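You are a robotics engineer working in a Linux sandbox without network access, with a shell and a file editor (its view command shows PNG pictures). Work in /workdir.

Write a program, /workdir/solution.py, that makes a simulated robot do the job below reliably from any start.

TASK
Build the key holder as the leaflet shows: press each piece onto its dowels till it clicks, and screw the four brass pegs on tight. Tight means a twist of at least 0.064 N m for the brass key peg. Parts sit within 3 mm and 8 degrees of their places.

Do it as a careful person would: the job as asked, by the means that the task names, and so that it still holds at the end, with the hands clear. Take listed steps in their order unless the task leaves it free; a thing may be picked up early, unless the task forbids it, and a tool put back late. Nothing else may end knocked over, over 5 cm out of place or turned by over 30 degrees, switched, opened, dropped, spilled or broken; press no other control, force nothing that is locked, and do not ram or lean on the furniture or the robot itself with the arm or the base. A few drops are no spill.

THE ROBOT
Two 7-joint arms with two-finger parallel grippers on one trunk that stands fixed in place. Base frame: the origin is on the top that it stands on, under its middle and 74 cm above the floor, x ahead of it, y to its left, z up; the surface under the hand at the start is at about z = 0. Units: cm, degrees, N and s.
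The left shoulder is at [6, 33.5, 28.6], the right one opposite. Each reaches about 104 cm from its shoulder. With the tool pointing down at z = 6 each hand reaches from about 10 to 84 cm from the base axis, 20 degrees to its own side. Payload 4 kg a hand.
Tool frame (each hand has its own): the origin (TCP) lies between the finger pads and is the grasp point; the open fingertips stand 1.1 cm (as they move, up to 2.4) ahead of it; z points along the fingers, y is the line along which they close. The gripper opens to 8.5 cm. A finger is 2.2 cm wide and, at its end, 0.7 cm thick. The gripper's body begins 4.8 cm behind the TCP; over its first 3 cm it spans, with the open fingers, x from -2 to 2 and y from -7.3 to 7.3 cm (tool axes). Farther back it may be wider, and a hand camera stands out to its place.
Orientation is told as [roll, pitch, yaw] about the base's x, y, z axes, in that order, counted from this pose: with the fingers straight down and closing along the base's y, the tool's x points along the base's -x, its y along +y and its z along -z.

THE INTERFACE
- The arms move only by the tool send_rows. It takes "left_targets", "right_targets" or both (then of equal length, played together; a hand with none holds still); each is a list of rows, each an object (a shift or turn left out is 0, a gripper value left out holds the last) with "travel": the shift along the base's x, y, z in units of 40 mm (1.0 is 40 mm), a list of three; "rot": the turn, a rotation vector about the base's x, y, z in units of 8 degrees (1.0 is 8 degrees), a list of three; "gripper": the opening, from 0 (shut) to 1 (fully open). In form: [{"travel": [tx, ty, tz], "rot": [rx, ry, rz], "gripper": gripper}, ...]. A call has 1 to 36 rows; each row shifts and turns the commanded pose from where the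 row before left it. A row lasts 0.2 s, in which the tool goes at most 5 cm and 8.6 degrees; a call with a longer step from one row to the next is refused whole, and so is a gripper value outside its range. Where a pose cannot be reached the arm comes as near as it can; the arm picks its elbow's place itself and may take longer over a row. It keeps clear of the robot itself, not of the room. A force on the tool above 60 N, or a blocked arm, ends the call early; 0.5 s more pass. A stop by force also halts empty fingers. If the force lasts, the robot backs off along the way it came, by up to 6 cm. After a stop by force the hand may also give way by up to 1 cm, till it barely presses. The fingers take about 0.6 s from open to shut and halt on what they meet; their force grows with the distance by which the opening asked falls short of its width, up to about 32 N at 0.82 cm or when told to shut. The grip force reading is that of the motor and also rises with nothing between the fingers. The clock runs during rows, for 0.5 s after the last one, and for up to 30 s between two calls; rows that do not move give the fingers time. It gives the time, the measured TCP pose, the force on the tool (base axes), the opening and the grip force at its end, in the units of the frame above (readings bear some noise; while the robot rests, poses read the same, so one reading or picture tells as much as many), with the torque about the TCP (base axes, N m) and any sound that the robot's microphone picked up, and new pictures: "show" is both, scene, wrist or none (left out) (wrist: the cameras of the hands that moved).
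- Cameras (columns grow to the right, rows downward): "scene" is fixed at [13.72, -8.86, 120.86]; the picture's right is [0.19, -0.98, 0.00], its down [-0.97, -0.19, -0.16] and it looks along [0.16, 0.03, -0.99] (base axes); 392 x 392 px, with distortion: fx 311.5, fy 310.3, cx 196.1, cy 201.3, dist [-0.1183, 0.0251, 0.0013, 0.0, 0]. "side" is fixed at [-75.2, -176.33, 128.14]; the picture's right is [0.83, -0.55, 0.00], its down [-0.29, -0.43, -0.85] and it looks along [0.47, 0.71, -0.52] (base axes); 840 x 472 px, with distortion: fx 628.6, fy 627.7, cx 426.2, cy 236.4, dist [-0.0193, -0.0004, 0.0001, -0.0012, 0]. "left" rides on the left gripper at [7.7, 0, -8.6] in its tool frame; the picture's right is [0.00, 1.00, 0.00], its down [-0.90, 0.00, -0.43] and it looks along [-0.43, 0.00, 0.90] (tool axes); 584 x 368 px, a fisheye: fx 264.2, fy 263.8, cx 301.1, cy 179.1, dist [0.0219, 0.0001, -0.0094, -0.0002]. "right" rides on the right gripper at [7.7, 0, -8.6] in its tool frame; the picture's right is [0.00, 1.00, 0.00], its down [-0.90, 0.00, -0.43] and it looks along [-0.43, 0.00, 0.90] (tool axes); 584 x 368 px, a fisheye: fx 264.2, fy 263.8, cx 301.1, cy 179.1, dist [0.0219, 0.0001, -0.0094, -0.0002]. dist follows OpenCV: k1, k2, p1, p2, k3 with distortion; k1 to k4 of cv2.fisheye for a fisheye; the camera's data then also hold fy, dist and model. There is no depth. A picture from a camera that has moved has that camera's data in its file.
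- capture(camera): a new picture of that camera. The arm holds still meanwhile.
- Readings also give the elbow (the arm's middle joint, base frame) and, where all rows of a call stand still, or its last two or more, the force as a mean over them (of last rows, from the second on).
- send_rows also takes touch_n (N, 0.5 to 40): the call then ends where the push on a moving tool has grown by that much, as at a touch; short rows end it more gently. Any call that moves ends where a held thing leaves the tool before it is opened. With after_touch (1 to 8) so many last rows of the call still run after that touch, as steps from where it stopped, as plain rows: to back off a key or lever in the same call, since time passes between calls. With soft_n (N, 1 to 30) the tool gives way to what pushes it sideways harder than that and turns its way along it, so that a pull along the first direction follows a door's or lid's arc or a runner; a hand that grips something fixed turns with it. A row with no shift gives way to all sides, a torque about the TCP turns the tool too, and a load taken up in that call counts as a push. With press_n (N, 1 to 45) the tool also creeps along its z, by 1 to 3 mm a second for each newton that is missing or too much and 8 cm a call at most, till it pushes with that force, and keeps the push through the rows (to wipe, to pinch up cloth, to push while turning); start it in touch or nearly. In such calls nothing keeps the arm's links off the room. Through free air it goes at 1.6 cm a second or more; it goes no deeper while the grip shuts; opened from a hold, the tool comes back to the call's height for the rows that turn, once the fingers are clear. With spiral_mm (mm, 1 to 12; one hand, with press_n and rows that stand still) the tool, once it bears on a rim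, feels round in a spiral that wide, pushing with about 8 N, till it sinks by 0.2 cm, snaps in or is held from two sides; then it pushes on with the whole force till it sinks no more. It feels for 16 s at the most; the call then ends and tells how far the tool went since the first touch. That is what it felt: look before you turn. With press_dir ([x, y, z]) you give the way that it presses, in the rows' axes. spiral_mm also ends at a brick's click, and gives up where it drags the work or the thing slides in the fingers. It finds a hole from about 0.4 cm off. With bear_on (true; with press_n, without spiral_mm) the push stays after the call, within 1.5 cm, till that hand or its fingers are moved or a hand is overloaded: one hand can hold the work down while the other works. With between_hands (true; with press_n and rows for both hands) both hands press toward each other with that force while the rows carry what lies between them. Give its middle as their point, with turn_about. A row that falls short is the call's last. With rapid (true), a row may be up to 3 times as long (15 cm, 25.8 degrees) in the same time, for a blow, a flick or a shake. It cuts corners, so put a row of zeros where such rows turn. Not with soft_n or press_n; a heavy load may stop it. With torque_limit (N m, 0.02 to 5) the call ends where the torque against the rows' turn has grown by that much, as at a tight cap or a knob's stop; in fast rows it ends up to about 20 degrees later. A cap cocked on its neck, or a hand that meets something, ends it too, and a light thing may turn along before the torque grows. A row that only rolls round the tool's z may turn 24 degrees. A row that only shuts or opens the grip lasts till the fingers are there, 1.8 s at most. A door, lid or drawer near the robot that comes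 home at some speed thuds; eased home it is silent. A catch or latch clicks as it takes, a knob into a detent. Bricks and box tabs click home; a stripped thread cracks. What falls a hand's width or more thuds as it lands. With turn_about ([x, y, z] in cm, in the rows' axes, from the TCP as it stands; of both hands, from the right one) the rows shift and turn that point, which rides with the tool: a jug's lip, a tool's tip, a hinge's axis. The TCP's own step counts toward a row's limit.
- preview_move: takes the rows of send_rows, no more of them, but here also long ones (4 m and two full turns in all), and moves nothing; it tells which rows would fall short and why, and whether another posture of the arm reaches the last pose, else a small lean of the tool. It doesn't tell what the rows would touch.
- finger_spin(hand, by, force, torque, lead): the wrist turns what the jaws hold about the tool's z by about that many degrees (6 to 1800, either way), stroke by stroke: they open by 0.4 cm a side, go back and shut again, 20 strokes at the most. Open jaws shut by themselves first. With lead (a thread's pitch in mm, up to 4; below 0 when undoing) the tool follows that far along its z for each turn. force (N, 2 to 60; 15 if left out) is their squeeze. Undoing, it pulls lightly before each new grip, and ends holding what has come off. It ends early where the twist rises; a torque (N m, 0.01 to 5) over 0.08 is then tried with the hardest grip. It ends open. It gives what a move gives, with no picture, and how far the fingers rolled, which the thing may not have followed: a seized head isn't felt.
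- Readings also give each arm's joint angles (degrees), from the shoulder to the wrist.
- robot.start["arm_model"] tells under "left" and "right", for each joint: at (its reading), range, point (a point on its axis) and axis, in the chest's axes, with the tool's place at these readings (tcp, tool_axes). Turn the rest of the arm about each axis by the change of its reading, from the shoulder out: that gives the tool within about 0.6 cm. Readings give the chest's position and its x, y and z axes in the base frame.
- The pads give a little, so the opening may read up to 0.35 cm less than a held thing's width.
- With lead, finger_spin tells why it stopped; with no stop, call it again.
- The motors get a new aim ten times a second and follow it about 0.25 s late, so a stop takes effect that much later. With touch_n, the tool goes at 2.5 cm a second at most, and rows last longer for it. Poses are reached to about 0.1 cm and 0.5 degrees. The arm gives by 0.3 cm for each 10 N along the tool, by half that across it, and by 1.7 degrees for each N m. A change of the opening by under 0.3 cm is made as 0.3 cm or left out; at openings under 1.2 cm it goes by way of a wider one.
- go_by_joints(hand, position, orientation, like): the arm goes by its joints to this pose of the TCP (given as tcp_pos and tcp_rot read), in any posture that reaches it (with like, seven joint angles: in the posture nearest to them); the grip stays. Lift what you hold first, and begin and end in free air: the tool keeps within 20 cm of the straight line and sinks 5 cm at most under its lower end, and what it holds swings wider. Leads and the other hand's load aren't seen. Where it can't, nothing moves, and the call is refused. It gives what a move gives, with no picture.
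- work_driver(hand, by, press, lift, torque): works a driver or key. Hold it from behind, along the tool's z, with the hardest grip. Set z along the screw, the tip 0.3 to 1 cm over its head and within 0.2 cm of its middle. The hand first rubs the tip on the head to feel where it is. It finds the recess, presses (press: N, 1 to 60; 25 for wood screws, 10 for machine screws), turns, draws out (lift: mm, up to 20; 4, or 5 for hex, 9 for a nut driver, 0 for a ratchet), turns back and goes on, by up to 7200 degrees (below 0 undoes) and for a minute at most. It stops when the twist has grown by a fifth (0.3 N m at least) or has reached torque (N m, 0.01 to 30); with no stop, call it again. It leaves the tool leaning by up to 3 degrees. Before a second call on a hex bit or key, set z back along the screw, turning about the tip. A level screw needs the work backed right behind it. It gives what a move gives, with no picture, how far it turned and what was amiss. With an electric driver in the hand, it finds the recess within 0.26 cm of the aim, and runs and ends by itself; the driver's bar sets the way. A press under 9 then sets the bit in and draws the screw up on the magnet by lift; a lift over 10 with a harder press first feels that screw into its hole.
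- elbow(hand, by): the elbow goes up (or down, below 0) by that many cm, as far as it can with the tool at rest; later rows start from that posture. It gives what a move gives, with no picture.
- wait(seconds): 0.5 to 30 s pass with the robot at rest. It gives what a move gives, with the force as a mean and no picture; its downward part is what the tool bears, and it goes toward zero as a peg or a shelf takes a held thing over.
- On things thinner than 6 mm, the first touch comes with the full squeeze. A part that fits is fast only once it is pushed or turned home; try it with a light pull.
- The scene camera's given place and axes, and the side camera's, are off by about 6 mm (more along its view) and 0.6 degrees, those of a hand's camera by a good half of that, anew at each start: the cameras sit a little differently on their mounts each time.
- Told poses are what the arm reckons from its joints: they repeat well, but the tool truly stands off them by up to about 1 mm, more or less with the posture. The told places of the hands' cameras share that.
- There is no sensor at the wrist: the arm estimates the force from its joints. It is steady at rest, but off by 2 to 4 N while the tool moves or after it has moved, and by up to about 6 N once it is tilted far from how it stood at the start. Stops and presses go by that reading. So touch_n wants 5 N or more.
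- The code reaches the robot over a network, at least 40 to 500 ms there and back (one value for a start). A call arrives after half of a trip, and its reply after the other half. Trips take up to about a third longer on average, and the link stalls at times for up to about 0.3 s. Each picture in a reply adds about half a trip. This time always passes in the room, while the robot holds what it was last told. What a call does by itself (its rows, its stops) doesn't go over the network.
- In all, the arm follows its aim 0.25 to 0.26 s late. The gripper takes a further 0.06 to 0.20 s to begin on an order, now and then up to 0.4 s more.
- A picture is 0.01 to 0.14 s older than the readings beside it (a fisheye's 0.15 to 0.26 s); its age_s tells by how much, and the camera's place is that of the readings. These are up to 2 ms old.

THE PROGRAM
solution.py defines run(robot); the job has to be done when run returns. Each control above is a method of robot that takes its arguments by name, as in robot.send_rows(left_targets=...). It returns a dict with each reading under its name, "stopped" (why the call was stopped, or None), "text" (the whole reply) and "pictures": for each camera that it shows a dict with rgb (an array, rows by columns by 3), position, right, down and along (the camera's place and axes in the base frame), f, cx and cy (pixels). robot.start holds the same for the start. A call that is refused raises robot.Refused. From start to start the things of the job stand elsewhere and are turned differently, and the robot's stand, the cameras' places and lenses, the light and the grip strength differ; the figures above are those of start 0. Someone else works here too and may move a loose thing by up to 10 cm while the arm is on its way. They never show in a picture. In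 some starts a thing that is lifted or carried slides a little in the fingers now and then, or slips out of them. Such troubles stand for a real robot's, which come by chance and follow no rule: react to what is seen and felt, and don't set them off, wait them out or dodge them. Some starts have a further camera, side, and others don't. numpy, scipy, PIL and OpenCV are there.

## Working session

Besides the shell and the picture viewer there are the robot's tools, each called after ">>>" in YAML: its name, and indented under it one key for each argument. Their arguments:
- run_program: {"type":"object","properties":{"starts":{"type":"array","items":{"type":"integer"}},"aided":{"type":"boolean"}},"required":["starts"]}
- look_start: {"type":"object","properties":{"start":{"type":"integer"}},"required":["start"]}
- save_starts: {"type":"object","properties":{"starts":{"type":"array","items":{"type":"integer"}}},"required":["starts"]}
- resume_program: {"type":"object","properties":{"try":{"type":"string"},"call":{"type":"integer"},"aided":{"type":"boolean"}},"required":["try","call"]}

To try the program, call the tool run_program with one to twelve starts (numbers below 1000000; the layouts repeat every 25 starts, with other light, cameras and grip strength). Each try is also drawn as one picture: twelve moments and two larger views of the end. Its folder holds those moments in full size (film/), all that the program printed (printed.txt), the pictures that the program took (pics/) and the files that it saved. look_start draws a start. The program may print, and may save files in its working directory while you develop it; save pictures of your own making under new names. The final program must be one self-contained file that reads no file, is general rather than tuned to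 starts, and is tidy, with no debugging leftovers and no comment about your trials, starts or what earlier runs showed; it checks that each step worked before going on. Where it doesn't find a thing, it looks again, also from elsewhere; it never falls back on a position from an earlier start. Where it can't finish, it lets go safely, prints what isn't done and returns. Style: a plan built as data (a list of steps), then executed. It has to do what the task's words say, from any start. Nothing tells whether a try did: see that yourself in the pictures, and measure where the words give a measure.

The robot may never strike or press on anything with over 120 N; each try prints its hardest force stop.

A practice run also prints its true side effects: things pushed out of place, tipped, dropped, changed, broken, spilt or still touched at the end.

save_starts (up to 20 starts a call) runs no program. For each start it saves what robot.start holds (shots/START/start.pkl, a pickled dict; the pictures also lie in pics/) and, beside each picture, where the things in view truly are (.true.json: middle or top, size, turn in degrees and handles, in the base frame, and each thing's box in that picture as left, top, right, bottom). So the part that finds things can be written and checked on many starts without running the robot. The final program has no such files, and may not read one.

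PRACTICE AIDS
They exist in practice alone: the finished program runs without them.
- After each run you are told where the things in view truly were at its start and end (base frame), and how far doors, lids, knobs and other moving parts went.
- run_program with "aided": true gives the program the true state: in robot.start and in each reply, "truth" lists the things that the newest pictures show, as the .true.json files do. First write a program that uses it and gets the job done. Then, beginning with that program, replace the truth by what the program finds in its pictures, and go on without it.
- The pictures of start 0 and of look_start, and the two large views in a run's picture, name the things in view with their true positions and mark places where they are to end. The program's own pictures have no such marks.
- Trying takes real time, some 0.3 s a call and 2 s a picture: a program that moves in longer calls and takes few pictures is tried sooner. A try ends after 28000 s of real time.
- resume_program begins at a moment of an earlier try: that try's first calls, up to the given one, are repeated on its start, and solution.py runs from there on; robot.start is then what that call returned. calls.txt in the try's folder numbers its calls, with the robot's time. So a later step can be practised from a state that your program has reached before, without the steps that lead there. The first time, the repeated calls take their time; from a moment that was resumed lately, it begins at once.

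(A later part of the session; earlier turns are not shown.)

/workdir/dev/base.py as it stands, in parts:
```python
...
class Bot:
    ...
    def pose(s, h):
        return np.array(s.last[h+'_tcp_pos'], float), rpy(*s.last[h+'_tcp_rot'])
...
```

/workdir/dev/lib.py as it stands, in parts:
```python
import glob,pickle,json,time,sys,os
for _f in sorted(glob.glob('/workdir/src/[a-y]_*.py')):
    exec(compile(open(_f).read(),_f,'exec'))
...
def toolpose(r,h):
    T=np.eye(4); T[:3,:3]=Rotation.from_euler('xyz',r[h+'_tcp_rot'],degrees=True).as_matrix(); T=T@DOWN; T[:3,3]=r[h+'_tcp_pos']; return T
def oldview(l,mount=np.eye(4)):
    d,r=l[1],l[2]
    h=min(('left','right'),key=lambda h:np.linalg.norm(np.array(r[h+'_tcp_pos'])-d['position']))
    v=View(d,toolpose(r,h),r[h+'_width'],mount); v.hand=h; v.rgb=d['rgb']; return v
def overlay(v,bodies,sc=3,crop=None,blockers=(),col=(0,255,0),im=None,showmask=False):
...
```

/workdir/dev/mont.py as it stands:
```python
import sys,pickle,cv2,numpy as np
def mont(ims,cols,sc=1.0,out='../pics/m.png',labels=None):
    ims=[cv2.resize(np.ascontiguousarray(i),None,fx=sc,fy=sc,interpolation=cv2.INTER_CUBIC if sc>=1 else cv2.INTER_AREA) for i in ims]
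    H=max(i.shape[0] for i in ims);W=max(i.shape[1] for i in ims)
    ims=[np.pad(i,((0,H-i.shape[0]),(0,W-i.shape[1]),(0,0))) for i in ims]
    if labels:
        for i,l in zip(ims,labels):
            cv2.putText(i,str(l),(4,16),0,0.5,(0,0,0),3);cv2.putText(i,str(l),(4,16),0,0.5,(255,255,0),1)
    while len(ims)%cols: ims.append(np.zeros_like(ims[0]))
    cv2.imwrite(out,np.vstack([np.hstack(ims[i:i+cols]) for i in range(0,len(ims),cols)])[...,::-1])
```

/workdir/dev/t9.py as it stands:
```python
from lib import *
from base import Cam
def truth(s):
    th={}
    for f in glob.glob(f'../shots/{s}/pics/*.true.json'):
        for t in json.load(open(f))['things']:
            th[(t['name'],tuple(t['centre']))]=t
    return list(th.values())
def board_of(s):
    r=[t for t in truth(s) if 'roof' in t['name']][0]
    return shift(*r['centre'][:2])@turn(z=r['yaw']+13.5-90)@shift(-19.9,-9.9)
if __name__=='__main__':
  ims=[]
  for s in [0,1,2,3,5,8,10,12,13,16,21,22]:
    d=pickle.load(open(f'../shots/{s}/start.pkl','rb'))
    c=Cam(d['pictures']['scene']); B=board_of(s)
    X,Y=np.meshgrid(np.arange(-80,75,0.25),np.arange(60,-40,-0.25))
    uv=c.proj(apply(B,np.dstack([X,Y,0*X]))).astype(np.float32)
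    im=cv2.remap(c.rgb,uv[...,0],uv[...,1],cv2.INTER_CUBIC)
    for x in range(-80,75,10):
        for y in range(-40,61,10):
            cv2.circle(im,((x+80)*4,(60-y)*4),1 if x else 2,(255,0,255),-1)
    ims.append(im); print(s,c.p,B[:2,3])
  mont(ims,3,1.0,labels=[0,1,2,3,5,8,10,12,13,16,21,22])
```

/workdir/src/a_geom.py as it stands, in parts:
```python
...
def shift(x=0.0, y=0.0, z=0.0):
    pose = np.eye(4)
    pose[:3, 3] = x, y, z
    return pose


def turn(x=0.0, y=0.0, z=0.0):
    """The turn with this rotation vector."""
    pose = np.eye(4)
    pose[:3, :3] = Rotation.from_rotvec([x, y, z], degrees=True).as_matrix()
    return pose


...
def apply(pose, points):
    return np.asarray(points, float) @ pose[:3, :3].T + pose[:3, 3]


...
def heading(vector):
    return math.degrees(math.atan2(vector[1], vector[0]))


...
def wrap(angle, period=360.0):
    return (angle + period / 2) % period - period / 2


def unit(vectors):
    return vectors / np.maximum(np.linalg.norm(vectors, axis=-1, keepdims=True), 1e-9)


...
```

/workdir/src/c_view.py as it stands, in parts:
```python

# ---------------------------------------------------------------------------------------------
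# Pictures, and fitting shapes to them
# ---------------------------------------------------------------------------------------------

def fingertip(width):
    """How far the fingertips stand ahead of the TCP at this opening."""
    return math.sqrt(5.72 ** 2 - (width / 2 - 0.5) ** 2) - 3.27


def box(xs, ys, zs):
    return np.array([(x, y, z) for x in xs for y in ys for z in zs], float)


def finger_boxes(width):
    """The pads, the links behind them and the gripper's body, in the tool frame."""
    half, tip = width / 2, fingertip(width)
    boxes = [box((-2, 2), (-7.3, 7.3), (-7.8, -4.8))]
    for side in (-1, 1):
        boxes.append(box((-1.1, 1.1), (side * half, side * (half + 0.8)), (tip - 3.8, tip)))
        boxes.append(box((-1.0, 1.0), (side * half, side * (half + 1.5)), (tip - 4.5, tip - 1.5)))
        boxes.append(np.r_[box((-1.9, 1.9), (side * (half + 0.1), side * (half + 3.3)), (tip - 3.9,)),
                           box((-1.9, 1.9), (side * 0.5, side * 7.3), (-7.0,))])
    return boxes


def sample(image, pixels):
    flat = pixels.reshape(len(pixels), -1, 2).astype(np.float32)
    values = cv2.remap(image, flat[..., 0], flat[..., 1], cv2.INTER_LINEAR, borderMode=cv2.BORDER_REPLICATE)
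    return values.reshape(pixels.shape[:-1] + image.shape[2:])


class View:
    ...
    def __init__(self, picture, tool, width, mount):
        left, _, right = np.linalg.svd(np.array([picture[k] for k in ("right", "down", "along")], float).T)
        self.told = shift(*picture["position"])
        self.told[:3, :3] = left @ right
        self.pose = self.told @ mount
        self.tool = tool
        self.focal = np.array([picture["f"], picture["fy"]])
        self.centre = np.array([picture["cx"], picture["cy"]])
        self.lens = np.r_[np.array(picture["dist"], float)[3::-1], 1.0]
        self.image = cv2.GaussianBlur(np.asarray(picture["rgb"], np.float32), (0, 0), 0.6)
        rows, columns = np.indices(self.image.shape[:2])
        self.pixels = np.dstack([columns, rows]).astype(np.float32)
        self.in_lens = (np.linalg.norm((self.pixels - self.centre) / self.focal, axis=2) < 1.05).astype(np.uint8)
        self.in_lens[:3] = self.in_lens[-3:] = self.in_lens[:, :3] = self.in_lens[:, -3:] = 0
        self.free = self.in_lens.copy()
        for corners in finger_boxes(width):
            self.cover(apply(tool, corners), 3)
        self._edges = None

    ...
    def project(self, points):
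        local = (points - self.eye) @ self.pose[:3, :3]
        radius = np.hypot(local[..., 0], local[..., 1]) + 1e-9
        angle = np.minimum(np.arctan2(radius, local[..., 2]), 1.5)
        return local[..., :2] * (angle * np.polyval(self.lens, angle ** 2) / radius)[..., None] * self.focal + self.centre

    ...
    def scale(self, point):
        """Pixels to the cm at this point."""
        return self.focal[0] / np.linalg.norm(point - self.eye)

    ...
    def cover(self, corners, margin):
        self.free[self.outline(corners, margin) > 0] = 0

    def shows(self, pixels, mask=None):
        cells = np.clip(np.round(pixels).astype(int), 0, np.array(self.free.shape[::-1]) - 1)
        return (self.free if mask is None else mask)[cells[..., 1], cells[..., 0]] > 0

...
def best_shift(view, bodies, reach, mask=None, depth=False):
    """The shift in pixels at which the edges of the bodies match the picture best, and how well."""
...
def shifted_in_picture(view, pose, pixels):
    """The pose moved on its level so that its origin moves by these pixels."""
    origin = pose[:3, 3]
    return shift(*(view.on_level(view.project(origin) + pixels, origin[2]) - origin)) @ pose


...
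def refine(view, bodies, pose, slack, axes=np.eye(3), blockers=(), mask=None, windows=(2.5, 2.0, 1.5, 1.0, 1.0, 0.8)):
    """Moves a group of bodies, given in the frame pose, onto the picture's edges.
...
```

View /workdir/pics/m.png

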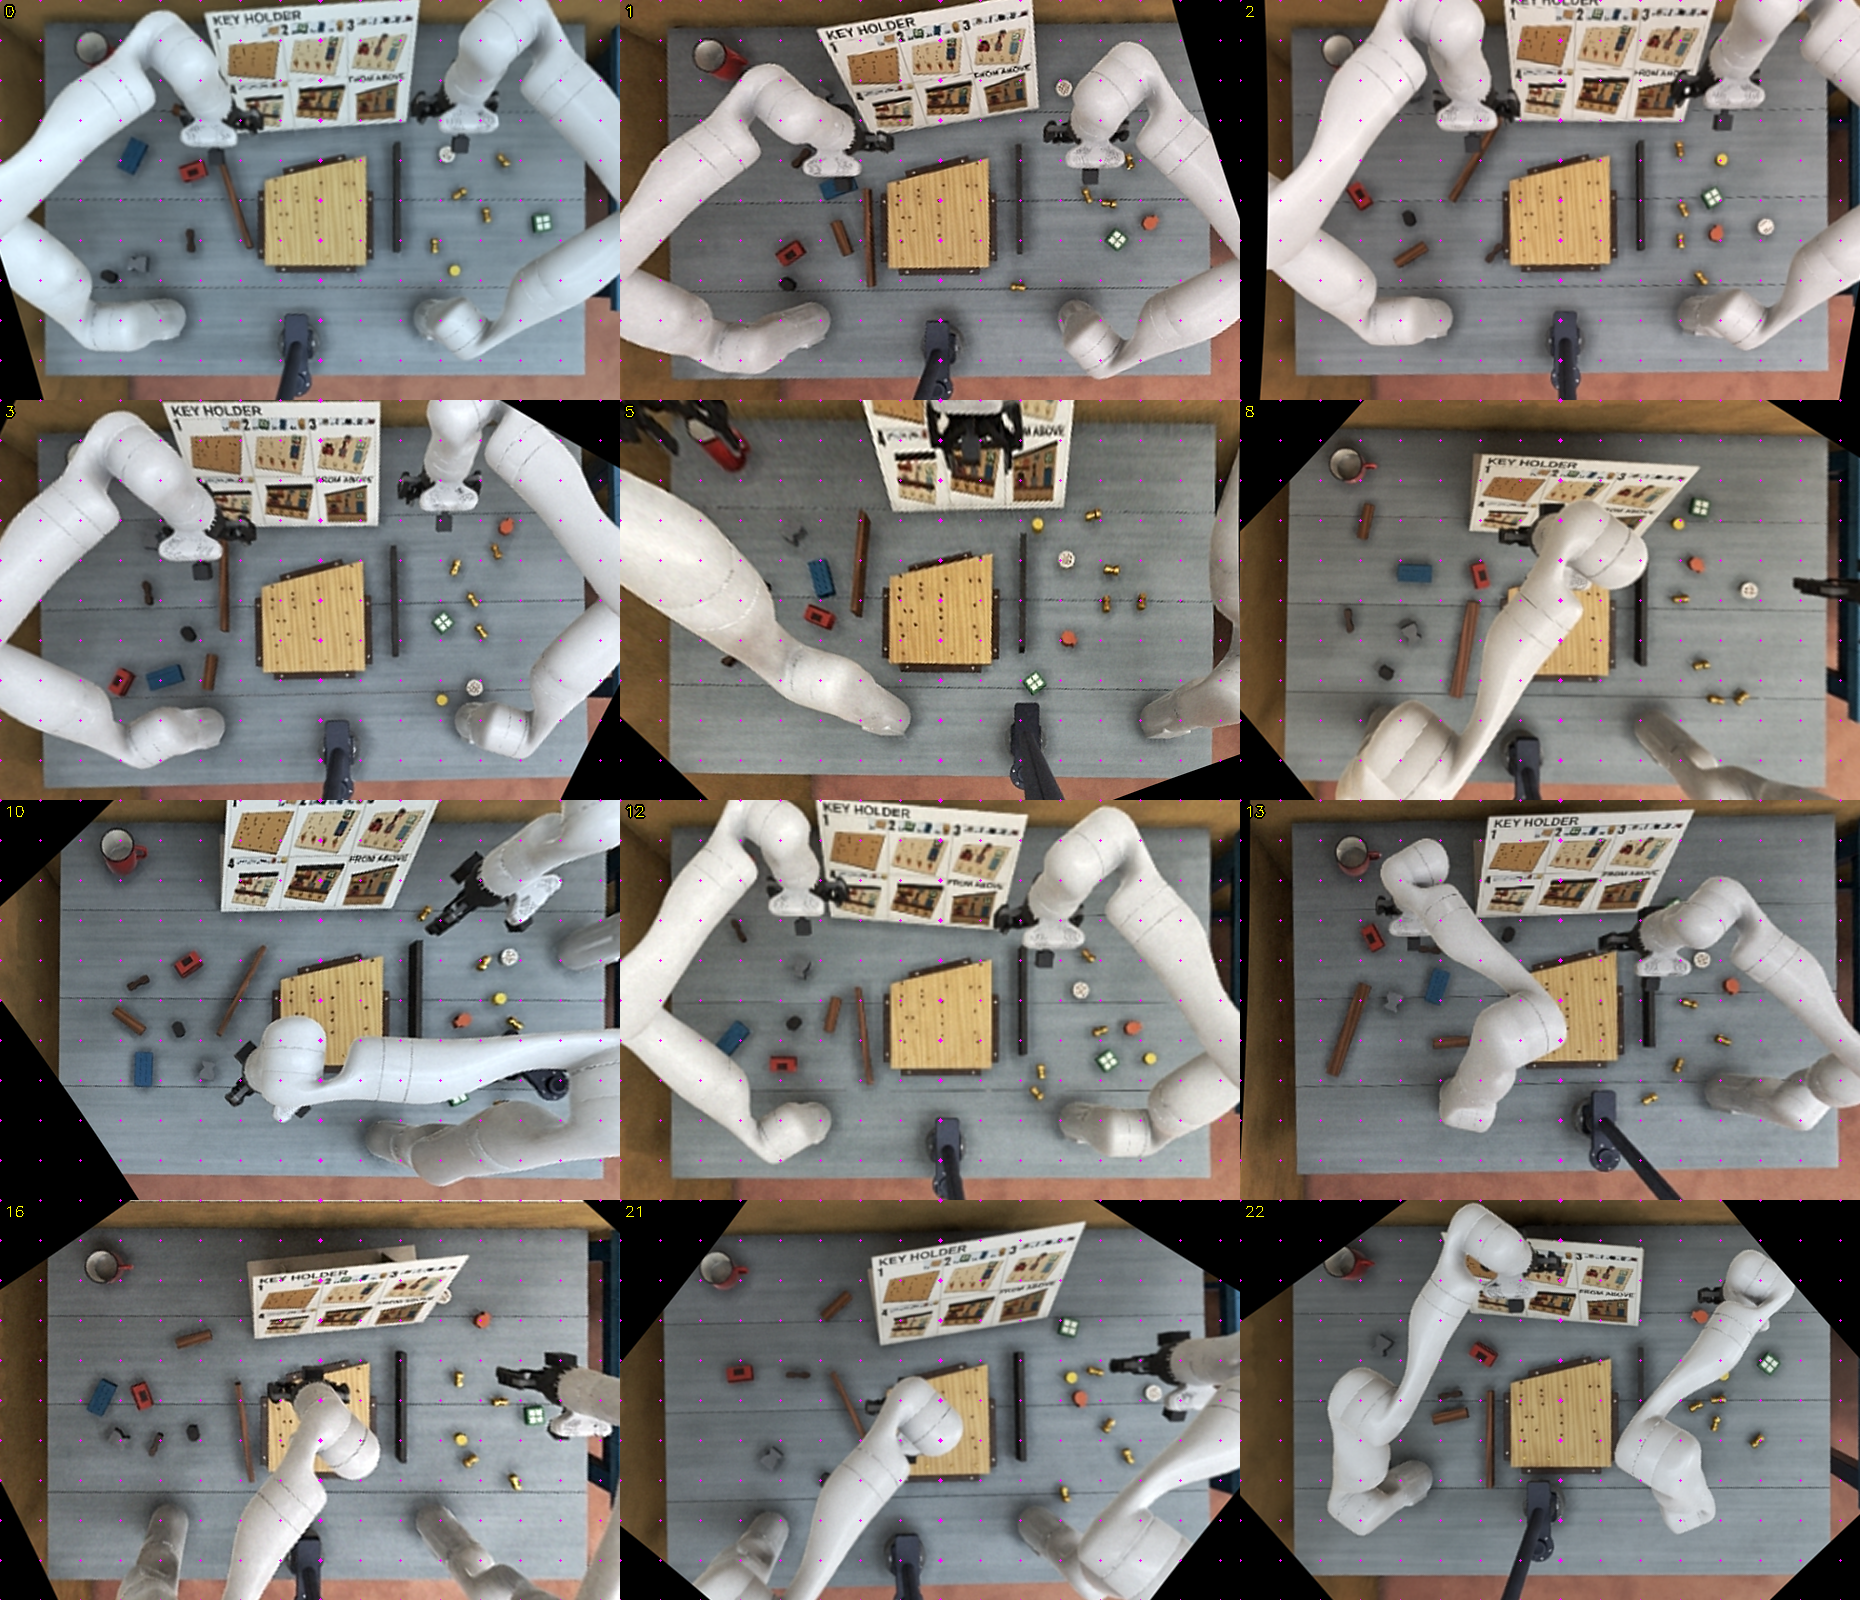

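```bash
cd /workdir/dev; cat > t10.py <<'EOF'
from lib import *
def swivel(r,h):
    sg=1 if h=='left' else -1
    S=np.array([6,33*sg,28.58]); T=toolpose(r,h); W=T[:3,3]-30.95*T[:3,2]; E=np.array(r[h+'_elbow'])
    a=unit(W-S); e=E-S; e=unit(e-a*(e@a)); u=unit(UP-a*a[2]); s=np.cross(u,a)*sg
    return heading(W-S),np.linalg.norm(W-S),math.degrees(math.atan2(e@s,e@u)),wrap(heading(-T[:3,0])-heading(W-S)),E
for s in range(25):
    d=pickle.load(open(f'../shots/{s}/start.pkl','rb'))
    print(s,[ (np.round(swivel(d,h)[:4]).astype(int).tolist(),np.round(d[h+'_tcp_pos']).astype(int).tolist(),np.round(d[h+'_tcp_rot']).astype(int).tolist(),np.round(d[h+'_joint angles']).astype(int).tolist()) for h in ('left','right')])
for run in ['006_start4','007_start0']:
  L=pickle.load(open(f'../runs/{run}/log.pkl','rb'))
  for l in L[::2]:
    v=oldview(l); h=v.hand
    print(run,l[0],h,np.round(swivel(l[2],h)[:4]),l[2][h+'_joint angles'])
EOF
python t10.py
```

```text
0 [([-29, 52, 20, 29], [44, 12, 26], [0, 0, 0], [2, 25, -40, 90, 17, 71, 136]), ([5, 51, 51, -5], [45, -30, 30], [0, 0, 0], [-46, 38, -87, 92, 38, 87, 137])]
1 [([-29, 51, 17, 29], [44, 12, 24], [0, 0, 0], [5, 25, -35, 92, 15, 68, 137]), ([3, 50, 54, -3], [45, -31, 29], [0, 0, 0], [-48, 40, -90, 94, 40, 86, 135])]
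2 [([-26, 54, 15, 25], [43, 15, 32], [0, 0, 0], [-1, 18, -36, 87, 11, 78, 144]), ([9, 52, 48, -9], [47, -27, 29], [0, 0, 0], [-37, 37, -80, 89, 37, 85, 136])]
3 [([-21, 51, 29, 21], [42, 19, 32], [0, 0, 0], [-27, 23, -68, 91, 22, 81, 136]), ([16, 55, 32, -16], [50, -21, 28], [0, 0, 0], [-18, 32, -56, 83, 27, 79, 141])]
4 [([-17, 49, 40, 17], [40, 22, 31], [0, 0, 0], [-40, 29, -86, 96, 29, 83, 130]), ([14, 53, 32, -14], [50, -22, 26], [0, 0, 0], [-22, 32, -57, 87, 27, 76, 142])]
5 [([25, 51, -10, -26], [39, 49, 33], [0, 0, 0], [16, 10, 50, 94, -8, 79, -145]), ([47, 63, -1, -47], [45, 9, 24], [0, 0, 0], [49, 39, 4, 62, -2, 79, 135])]
6 [([-14, 52, 30, 14], [50, 22, 24], [0, 0, 0], [-19, 32, -53, 89, 27, 72, 142]), ([28, 53, 18, -28], [44, -12, 28], [0, 0, 0], [2, 23, -37, 88, 14, 74, 139])]
7 [([41, 57, -5, -41], [41, 63, 31], [0, 0, 0], [-32, 21, 14, 80, -5, 79, -134]), ([49, 56, 2, -49], [38, 3, 25], [0, 0, 0], [48, 26, -1, 83, 0, 71, 130])]
8 [([-32, 67, 14, 32], [54, 3, 33], [0, 0, 0], [24, 38, -17, 49, 10, 94, 143]), ([-23, 55, -18, 23], [46, -50, 31], [0, 0, 0], [9, 21, 46, 86, -15, 79, -142])]
9 [([-33, 56, 12, 33], [45, 7, 27], [0, 0, 0], [19, 26, -22, 82, 10, 74, 138]), ([7, 55, 34, -7], [52, -27, 27], [0, 0, 0], [-27, 33, -57, 83, 28, 79, 148])]
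10 [([23, 49, -18, -23], [42, 48, 28], [0, 0, 0], [21, 17, 58, 99, -15, 72, -140]), ([47, 54, 2, -47], [38, 0, 27], [0, 0, 0], [46, 22, 0, 86, 0, 72, 134])]
11 [([-13, 55, 26, 13], [49, 23, 29], [0, 0, 0], [-18, 27, -50, 84, 21, 78, 148]), ([15, 56, 31, -15], [50, -21, 30], [0, 0, 0], [-18, 30, -55, 81, 24, 81, 144])]
12 [([-7, 54, 41, 7], [51, 27, 27], [0, 0, 0], [-31, 37, -67, 85, 34, 81, 143]), ([27, 56, 17, -27], [44, -13, 34], [0, 0, 0], [0, 20, -39, 81, 13, 84, 141])]
13 [([15, 50, -14, -15], [46, 44, 25], [0, 0, 0], [12, 20, 38, 97, -13, 67, -151]), ([47, 57, 1, -47], [38, 1, 31], [0, 0, 0], [47, 22, 0, 79, 0, 79, 133])]
14 [([-29, 55, 21, 29], [45, 11, 30], [0, 0, 0], [1, 24, -42, 84, 16, 78, 136]), ([8, 55, 42, -8], [47, -27, 34], [0, 0, 0], [-38, 32, -77, 83, 31, 89, 142])]
15 [([-26, 50, 18, 26], [44, 15, 24], [0, 0, 0], [-2, 23, -39, 96, 16, 67, 139]), ([4, 50, 53, -4], [45, -30, 29], [0, 0, 0], [-46, 40, -88, 94, 40, 86, 135])]
16 [([-37, 57, 13, 37], [46, 3, 26], [0, 0, 0], [24, 29, -21, 78, 10, 74, 135]), ([-10, 51, -24, 10], [48, -40, 25], [0, 0, 0], [28, 25, 55, 95, -22, 71, -148])]
17 [([-25, 55, 17, 25], [43, 15, 35], [0, 0, 0], [-4, 18, -41, 82, 12, 84, 144]), ([28, 54, 18, -28], [44, -13, 30], [0, 0, 0], [0, 22, -39, 86, 14, 77, 139])]
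18 [([-11, 51, 19, 11], [48, 25, 25], [0, 0, 0], [-17, 24, -40, 92, 16, 70, 154]), ([7, 54, 34, -6], [52, -28, 25], [0, 0, 0], [-28, 35, -57, 86, 30, 76, 148])]
19 [([-32, 57, 11, 32], [45, 8, 31], [0, 0, 0], [18, 23, -21, 79, 8, 80, 141]), ([12, 55, 36, -12], [49, -24, 31], [0, 0, 0], [-28, 31, -66, 83, 28, 84, 142])]
20 [([-25, 50, 20, 25], [43, 15, 26], [0, 0, 0], [-6, 22, -44, 94, 16, 70, 139]), ([14, 53, 29, -14], [50, -22, 26], [0, 0, 0], [-19, 31, -52, 88, 25, 74, 143])]
21 [([-45, 53, 3, 45], [38, 2, 26], [0, 0, 0], [42, 21, -4, 89, 2, 69, 134]), ([-14, 50, -37, 14], [44, -43, 29], [0, 0, 0], [40, 28, 82, 97, -28, 80, -134])]
22 [([-36, 69, 3, 36], [54, -2, 33], [0, 0, 0], [35, 42, 0, 40, 0, 97, 144]), ([-13, 53, -23, 13], [49, -43, 27], [0, 0, 0], [22, 25, 52, 91, -20, 74, -146])]
23 [([-24, 49, 15, 24], [43, 17, 26], [0, 0, 0], [-4, 20, -37, 96, 13, 68, 143]), ([25, 53, 18, -25], [43, -16, 31], [0, 0, 0], [-7, 20, -44, 88, 14, 78, 142])]
24 [([-25, 52, 16, 25], [43, 15, 29], [0, 0, 0], [-2, 19, -38, 90, 12, 75, 143]), ([10, 56, 40, -10], [48, -26, 34], [0, 0, 0], [-33, 31, -72, 80, 29, 89, 143])]
006_start4 pot left [ 5. 44. 49. -5.] [-41.0, 56.9, -60.9, 105.9, 60.7, 57.3, 132.6]
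006_start4 pot left [ 15.  36.  22. 105.] [-39.4, 38.2, -34.1, 121.8, 41.0, 31.6, 34.8]
006_start4 pot_pre left [ 6. 38. 38. 34.] [-40.4, 50.0, -51.9, 118.4, 60.7, 43.7, 89.0]
006_start4 pot_under right [-2. 42. 94.  2.] [-44.1, 91.7, -92.9, 110.3, 30.3, 27.3, 151.6]
006_start4 mortar left [ 6. 56. 45. 54.] [-31.6, 60.6, -51.9, 81.4, 50.5, 62.7, 90.5]
006_start4 mortar left [  0.  46.  17. 179.] [-15.8, 42.9, -23.4, 102.3, 25.0, 40.0, -21.2]
006_start4 mortar_grip left [ 0. 52. 51. 19.] [-31.0, 63.4, -58.7, 89.5, 59.6, 62.6, 117.4]
006_start4 pestle left [ 8. 58. 58. -8.] [-35.1, 68.6, -63.5, 75.5, 61.7, 72.0, 149.2]
006_start4 pestle left [ 15.  50.  33. 105.] [-39.7, 52.1, -41.8, 93.9, 42.6, 50.9, 40.7]
006_start4 pestle_pre left [  9.  52.  57. -10.] [-41.2, 66.9, -64.4, 90.1, 64.9, 66.4, 143.4]
006_start4 pestle_under right [-2. 42. 93.  2.] [-44.1, 91.4, -92.6, 110.6, 30.0, 26.8, 151.9]
006_start4 door left [28. 39. 42. 32.] [-65.4, 51.2, -57.4, 117.2, 60.3, 49.0, 91.6]
006_start4 door left [ 27.  28.  13. 152.] [-45.7, 30.8, -23.8, 137.5, 41.3, 17.9, -14.6]
006_start4 door_grip left [23. 33. 41. 36.] [-61.1, 50.2, -56.7, 127.1, 67.7, 43.7, 77.1]
006_start4 ledge left [-12.  38.  49.  12.] [-29.2, 53.7, -65.8, 117.3, 63.2, 55.2, 108.7]
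006_start4 ledge left [ -6.  29.  20. 126.] [-23.0, 31.7, -37.8, 134.9, 46.0, 26.5, 6.6]
006_start4 ledge_pre left [-15.  33.  14. 178.] [-3.2, 33.8, -23.6, 129.0, 34.0, 23.3, -31.8]
006_start4 ledge_under right [-2. 42. 93.  2.] [-44.1, 91.4, -92.5, 110.4, 29.0, 27.0, 153.1]
006_start4 cheese right [-15.  46.  43. -45.] [-48.2, 54.7, -55.0, 103.4, 56.0, 54.0, 87.8]
006_start4 cheese right [ -11.   36.   15. -169.] [-28.6, 35.2, -23.8, 123.6, 31.1, 26.8, -19.7]
006_start4 cheese_grip right [  -9.   41.   22. -143.] [-31.1, 43.8, -31.6, 112.5, 39.5, 34.7, 1.2]
006_start4 sieve right [-6. 42. 57.  6.] [-46.5, 61.7, -69.2, 110.9, 67.9, 62.7, 126.3]
006_start4 sieve right [ -17.   34.   31. -103.] [-50.1, 42.0, -46.9, 126.4, 56.7, 36.1, 20.8]
006_start4 sieve_pre right [ -7.  35.  38. -81.] [-43.1, 48.9, -52.6, 123.3, 63.8, 42.1, 37.8]
006_start4 sieve_under left [ 2. 42. 97. -2.] [-44.1, 93.6, -94.9, 110.5, 35.7, 28.5, 146.9]
007_start0 window right [ 32.  40.  51. -32.] [-8.8, 55.8, -66.5, 114.3, 63.3, 58.1, 89.8]
007_start0 door left [-61.  52.  35.  62.] [36.9, 53.2, -43.8, 89.4, 42.5, 55.0, 85.5]
007_start0 sieve right [ 39.  44.  55. -39.] [0.5, 59.9, -67.7, 105.8, 63.4, 63.2, 86.7]
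007_start0 stove left [-53.  38.  31.  53.] [20.2, 41.2, -47.0, 119.0, 47.5, 41.0, 81.1]
007_start0 roof right [  39.   48.   37. -115.] [8.4, 48.4, -50.4, 99.5, 45.7, 54.7, 25.9]
007_start0 ledge left [-62.  43.  16. 152.] [44.2, 36.7, -25.3, 110.0, 23.9, 38.1, 6.0]
```

```bash
cd /workdir; python - <<'EOF'
import re
s=open('src/c_view.py').read()
a=s.index('def fingertip'); b=s.index('def sample')
s=s[:a]+s[b:]
s=s.replace('''        for corners in finger_boxes(width):
            self.cover(apply(tool, corners), 3)''','''        for corners in gripper_pieces(width):
            self.cover(apply(tool, corners), 2)''').replace('< 1.05)','< 1.1)')
open('src/c_view.py','w').write(s)
open('src/bb_gripper.py','w').write('''

# ---------------------------------------------------------------------------------------------
# The gripper's shape, in the tool frame
# ---------------------------------------------------------------------------------------------

def fingertip(width):
    """How far the fingertips stand ahead of the TCP at this opening."""
    return math.sqrt(5.72 ** 2 - (width / 2 - 0.5) ** 2) - 3.27


def box(xs, ys, zs):
    return np.array([(x, y, z) for x in xs for y in ys for z in zs], float)


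def gripper_pieces(width):
    """The corners of the palm and of each finger's pad and links."""
    half, tip = width / 2, fingertip(width)
    finger = [(1.1, [(half, tip), (half + 0.75, tip), (half + 0.8, tip - 3.8), (half, tip - 3.8)]),
              (0.8, [(half + 0.7, tip - 1.8), (half + 1.3, tip - 2.0), (half + 1.5, tip - 3.8), (half + 0.7, tip - 3.8)]),
              (1.4, [(half + 0.2, tip - 3.7), (half + 1.5, tip - 3.7), (half + 3.2, tip - 4.7), (half + 3.2, tip - 5.6),
                     (6.8, -8.8), (3.0, -8.8), (half + 0.2, tip - 4.9)]),
              (1.95, [(half + 0.1, tip - 4.1), (half + 1.2, tip - 4.0), (half + 1.4, tip - 4.8), (2.0, -8.0), (0.7, -7.6)])]
    pieces = [np.array([(x, side * y, z) for x in (-thick, thick) for y, z in outline])
              for side in (-1, 1) for thick, outline in finger]
    return [*pieces, box((-3.1, 3.1), (-3.6, 3.6), (-8.5, -6.6))]
''')
EOF
cd dev; cat > t11.py <<'EOF'
from lib import *
MR=shift(-0.028,0.089,-0.735)@turn(0.054,-0.277,-0.143); ML=shift(0.263,-0.197,0.007)@turn(0.084,0.268,0.311)
L=pickle.load(open('../runs/005_start0/log.pkl','rb'))
ims=[]
for i in (0,12,14,16):
    v=oldview(L[i],MR); v.image=255*(v.image/255)**0.6
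    ims.append(overlay(v,[],2,showmask=True)[340:,150:1050])
L=pickle.load(open('../runs/006_start2/log.pkl','rb'))
for i in (5,17):
    v=oldview(L[i]); o='left' if v.hand=='right' else 'right'; r=L[i][2]
    v.image=255*(v.image/255)**0.6; v.free[:]=1
    for c in gripper_pieces(r[o+'_width']): v.cover(apply(toolpose(r,o),c),0)
    ims.append(overlay(v,[],3,showmask=True,crop=(r[o+'_tcp_pos'],150))[250:650])
mont(ims,2)
EOF
python t11.py
```

```text
Traceback (most recent call last):
  File "/workdir/dev/t11.py", line 6, in <module>
    v=oldview(L[i],MR); v.image=255*(v.image/255)**0.6
  File "/workdir/dev/lib.py", line 11, in oldview
    v=View(d,toolpose(r,h),r[h+'_width'],mount); v.hand=h; v.rgb=d['rgb']; return v
  File "/workdir/src/c_view.py", line 32, in __init__
    for corners in gripper_pieces(width):
                   ^^^^^^^^^^^^^^
NameError: name 'gripper_pieces' is not defined
```

View /workdir/pics/m.png

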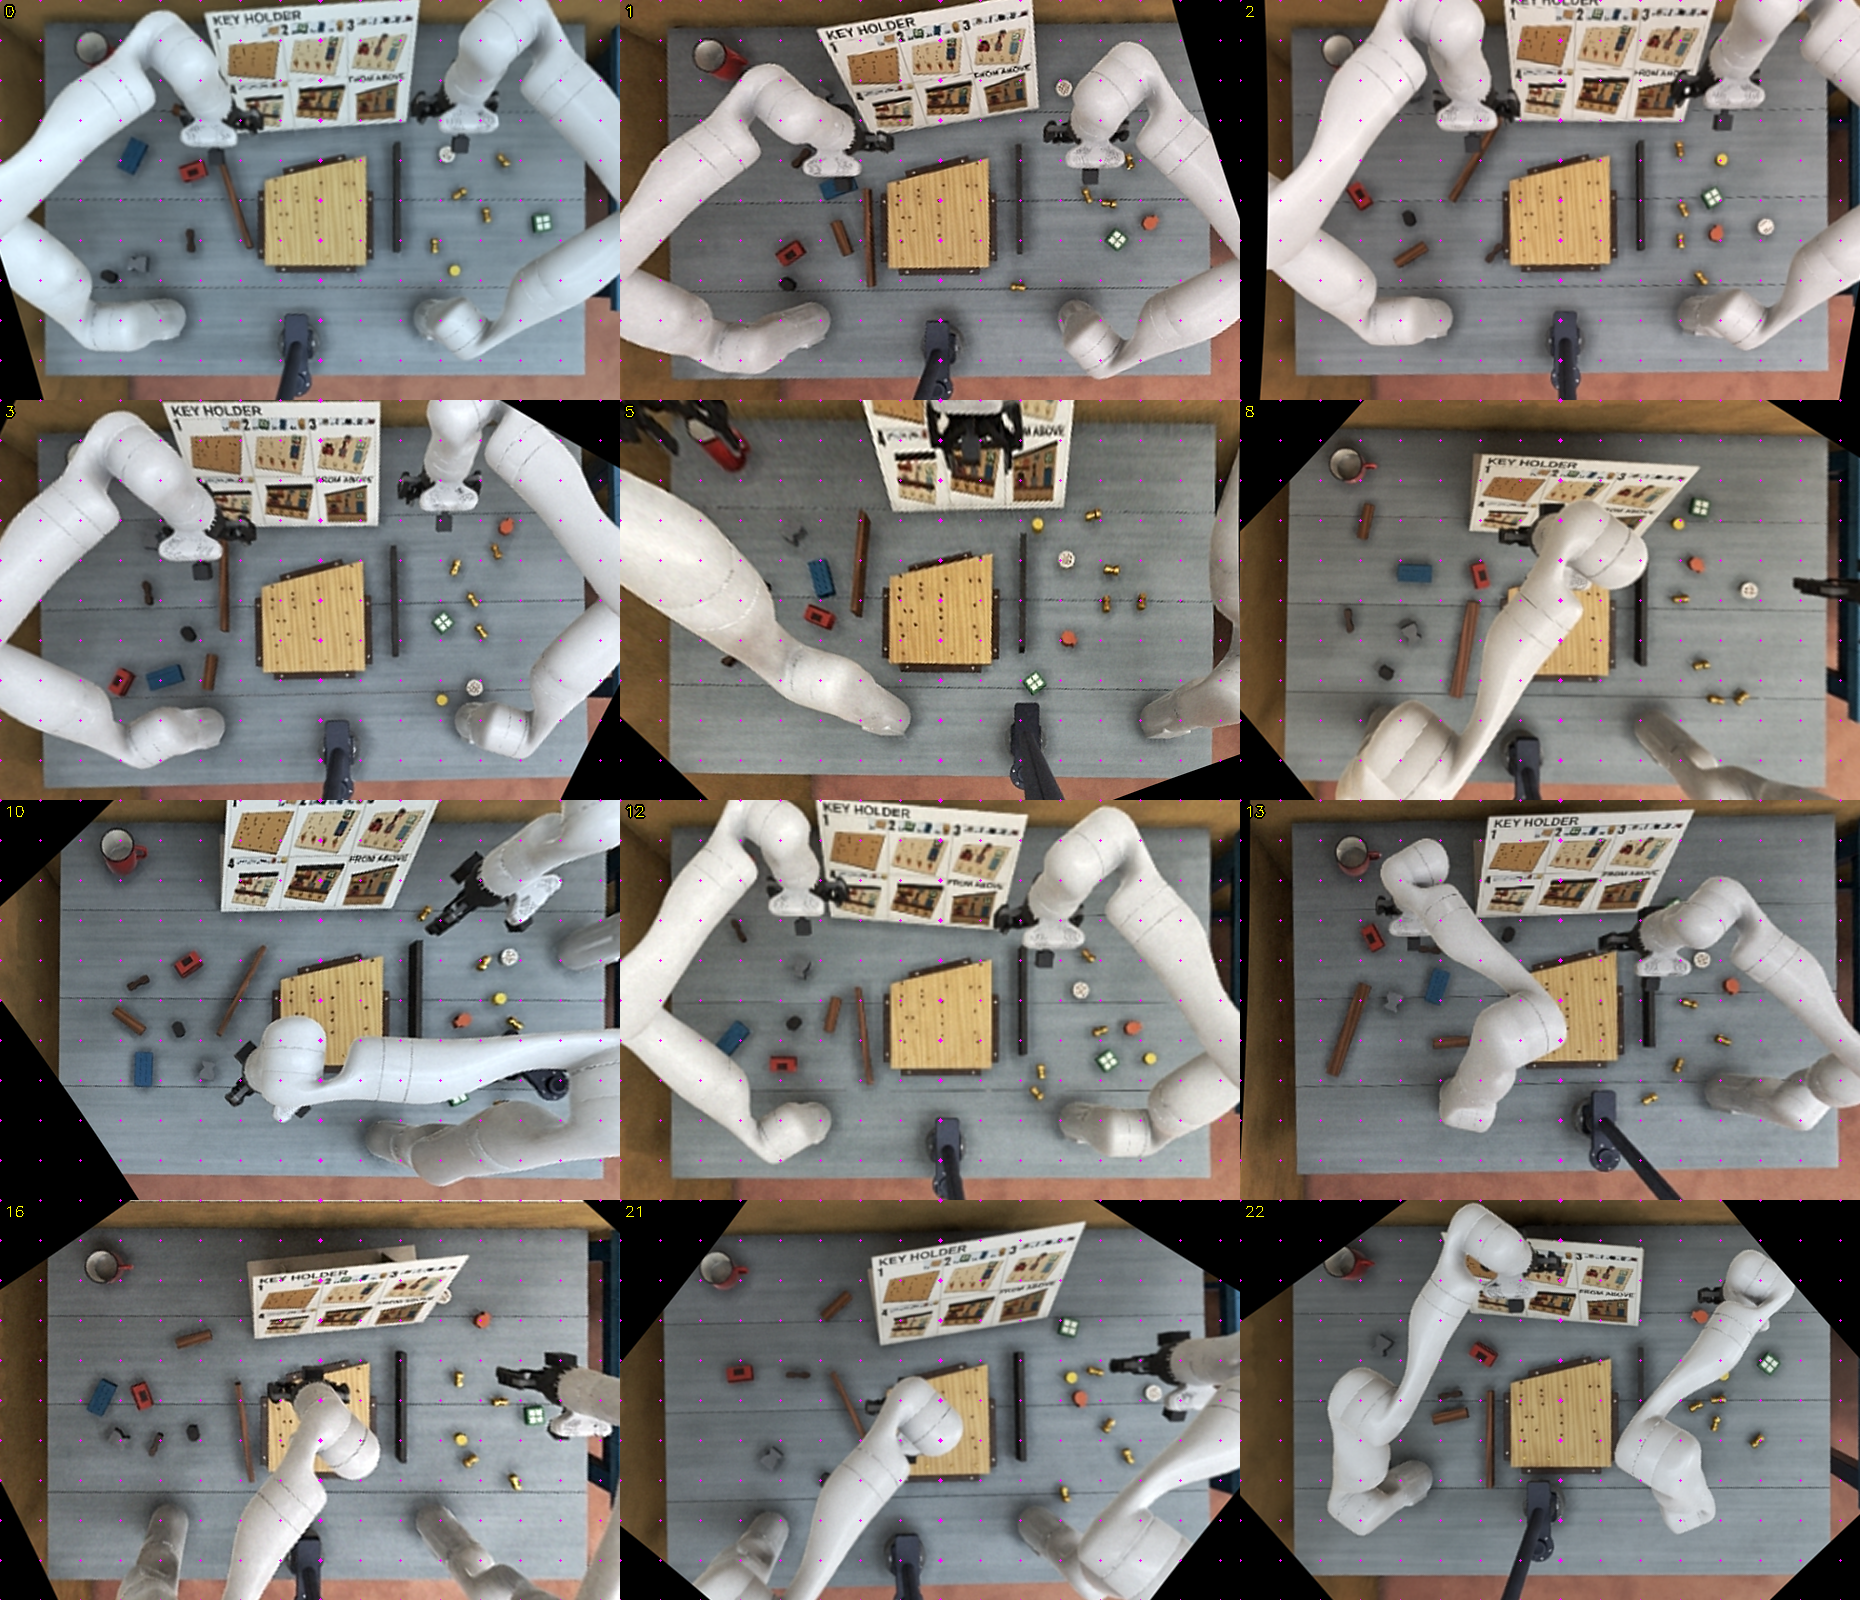

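```bash
cd /workdir/dev; sed -i 's#src/\[a-y\]_\*.py#src/[a-y]*.py#' lib.py; python t11.py && echo ok
```

```text
ok
```

View /workdir/pics/m.png

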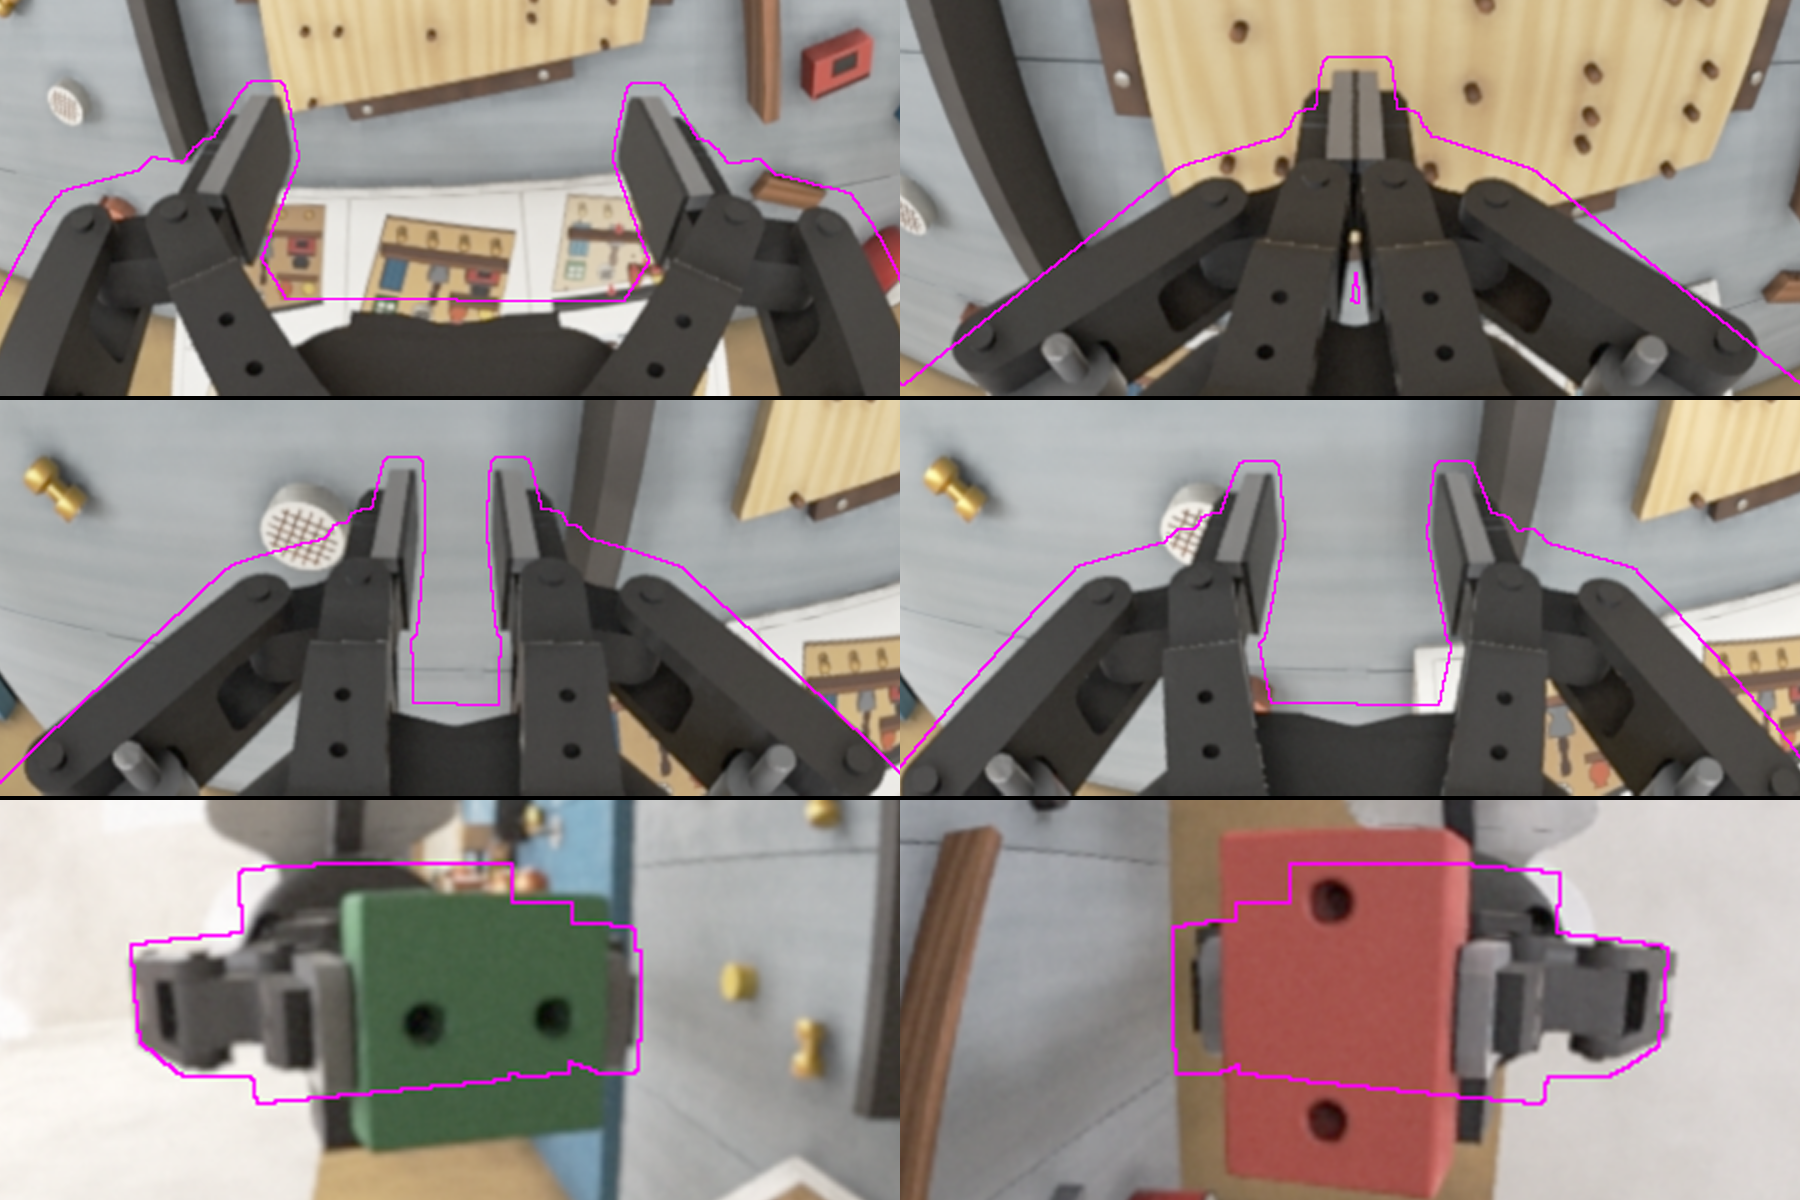

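```bash
cd /workdir/dev; sed -i 's/(0.8, \[(half + 0.7, tip - 1.8), (half + 1.3, tip - 2.0)/(0.8, [(half + 0.7, tip - 1.3), (half + 1.25, tip - 1.4)/' ../src/bb_gripper.py; cat > t12.py <<'EOF'
from lib import *
from t9 import truth
MR=shift(-0.028,0.089,-0.735)@turn(0.054,-0.277,-0.143); ML=shift(0.263,-0.197,0.007)@turn(0.084,0.268,0.311)
L=pickle.load(open('../runs/004_start0/log.pkl','rb'))
ims=[]
for t in truth(0):
    if 'peg' not in t['name']: continue
    P=shift(t['centre'][0],t['centre'][1],0.95)@turn(z=t['yaw'])@turn(y=-88)
    vs=[oldview(l,MR) for l in L[12:]]
    vs=[v for v in vs if v.hand=='right' and v.shows(v.project(P[:3,3]))]
    v=max(vs,key=lambda v:v.scale(P[:3,3]))
    d,s=best_shift(v,[(PEG.solid,P)],8); P=shifted_in_picture(v,P,d)
    f=refine(v,[(PEG.solid,np.eye(4))],P,(.3,.3,.02,.1,.1,5))
    print(t['centre'],v.scale(P[:3,3]),f.pose[:3,3],f.support,s)
    ims.append(overlay(v,[],6,crop=(P[:3,3],40))); ims.append(overlay(v,[(PEG.solid,f.pose)],6,crop=(P[:3,3],40)))
mont(ims,4)
EOF
python t12.py
```

```text
[36.7, -39.7, 1.0] 15.98236457344391 [ 36.703 -39.611   0.948] 0.6494503828765418 0.42722717088798706
[45.0, -50.5, 1.0] 12.493982593319046 [ 45.277 -50.403   0.949] 0.6515147932416807 0.4168987186029915
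[23.8, -33.5, 1.0] 14.480548345635334 [ 23.845 -33.548   0.95 ] 0.5505330089409766 0.4753769365925848
[31.4, -46.4, 1.0] 15.94719193092299 [ 31.545 -46.617   0.95 ] 0.5853821449537128 0.41527401297328365
```

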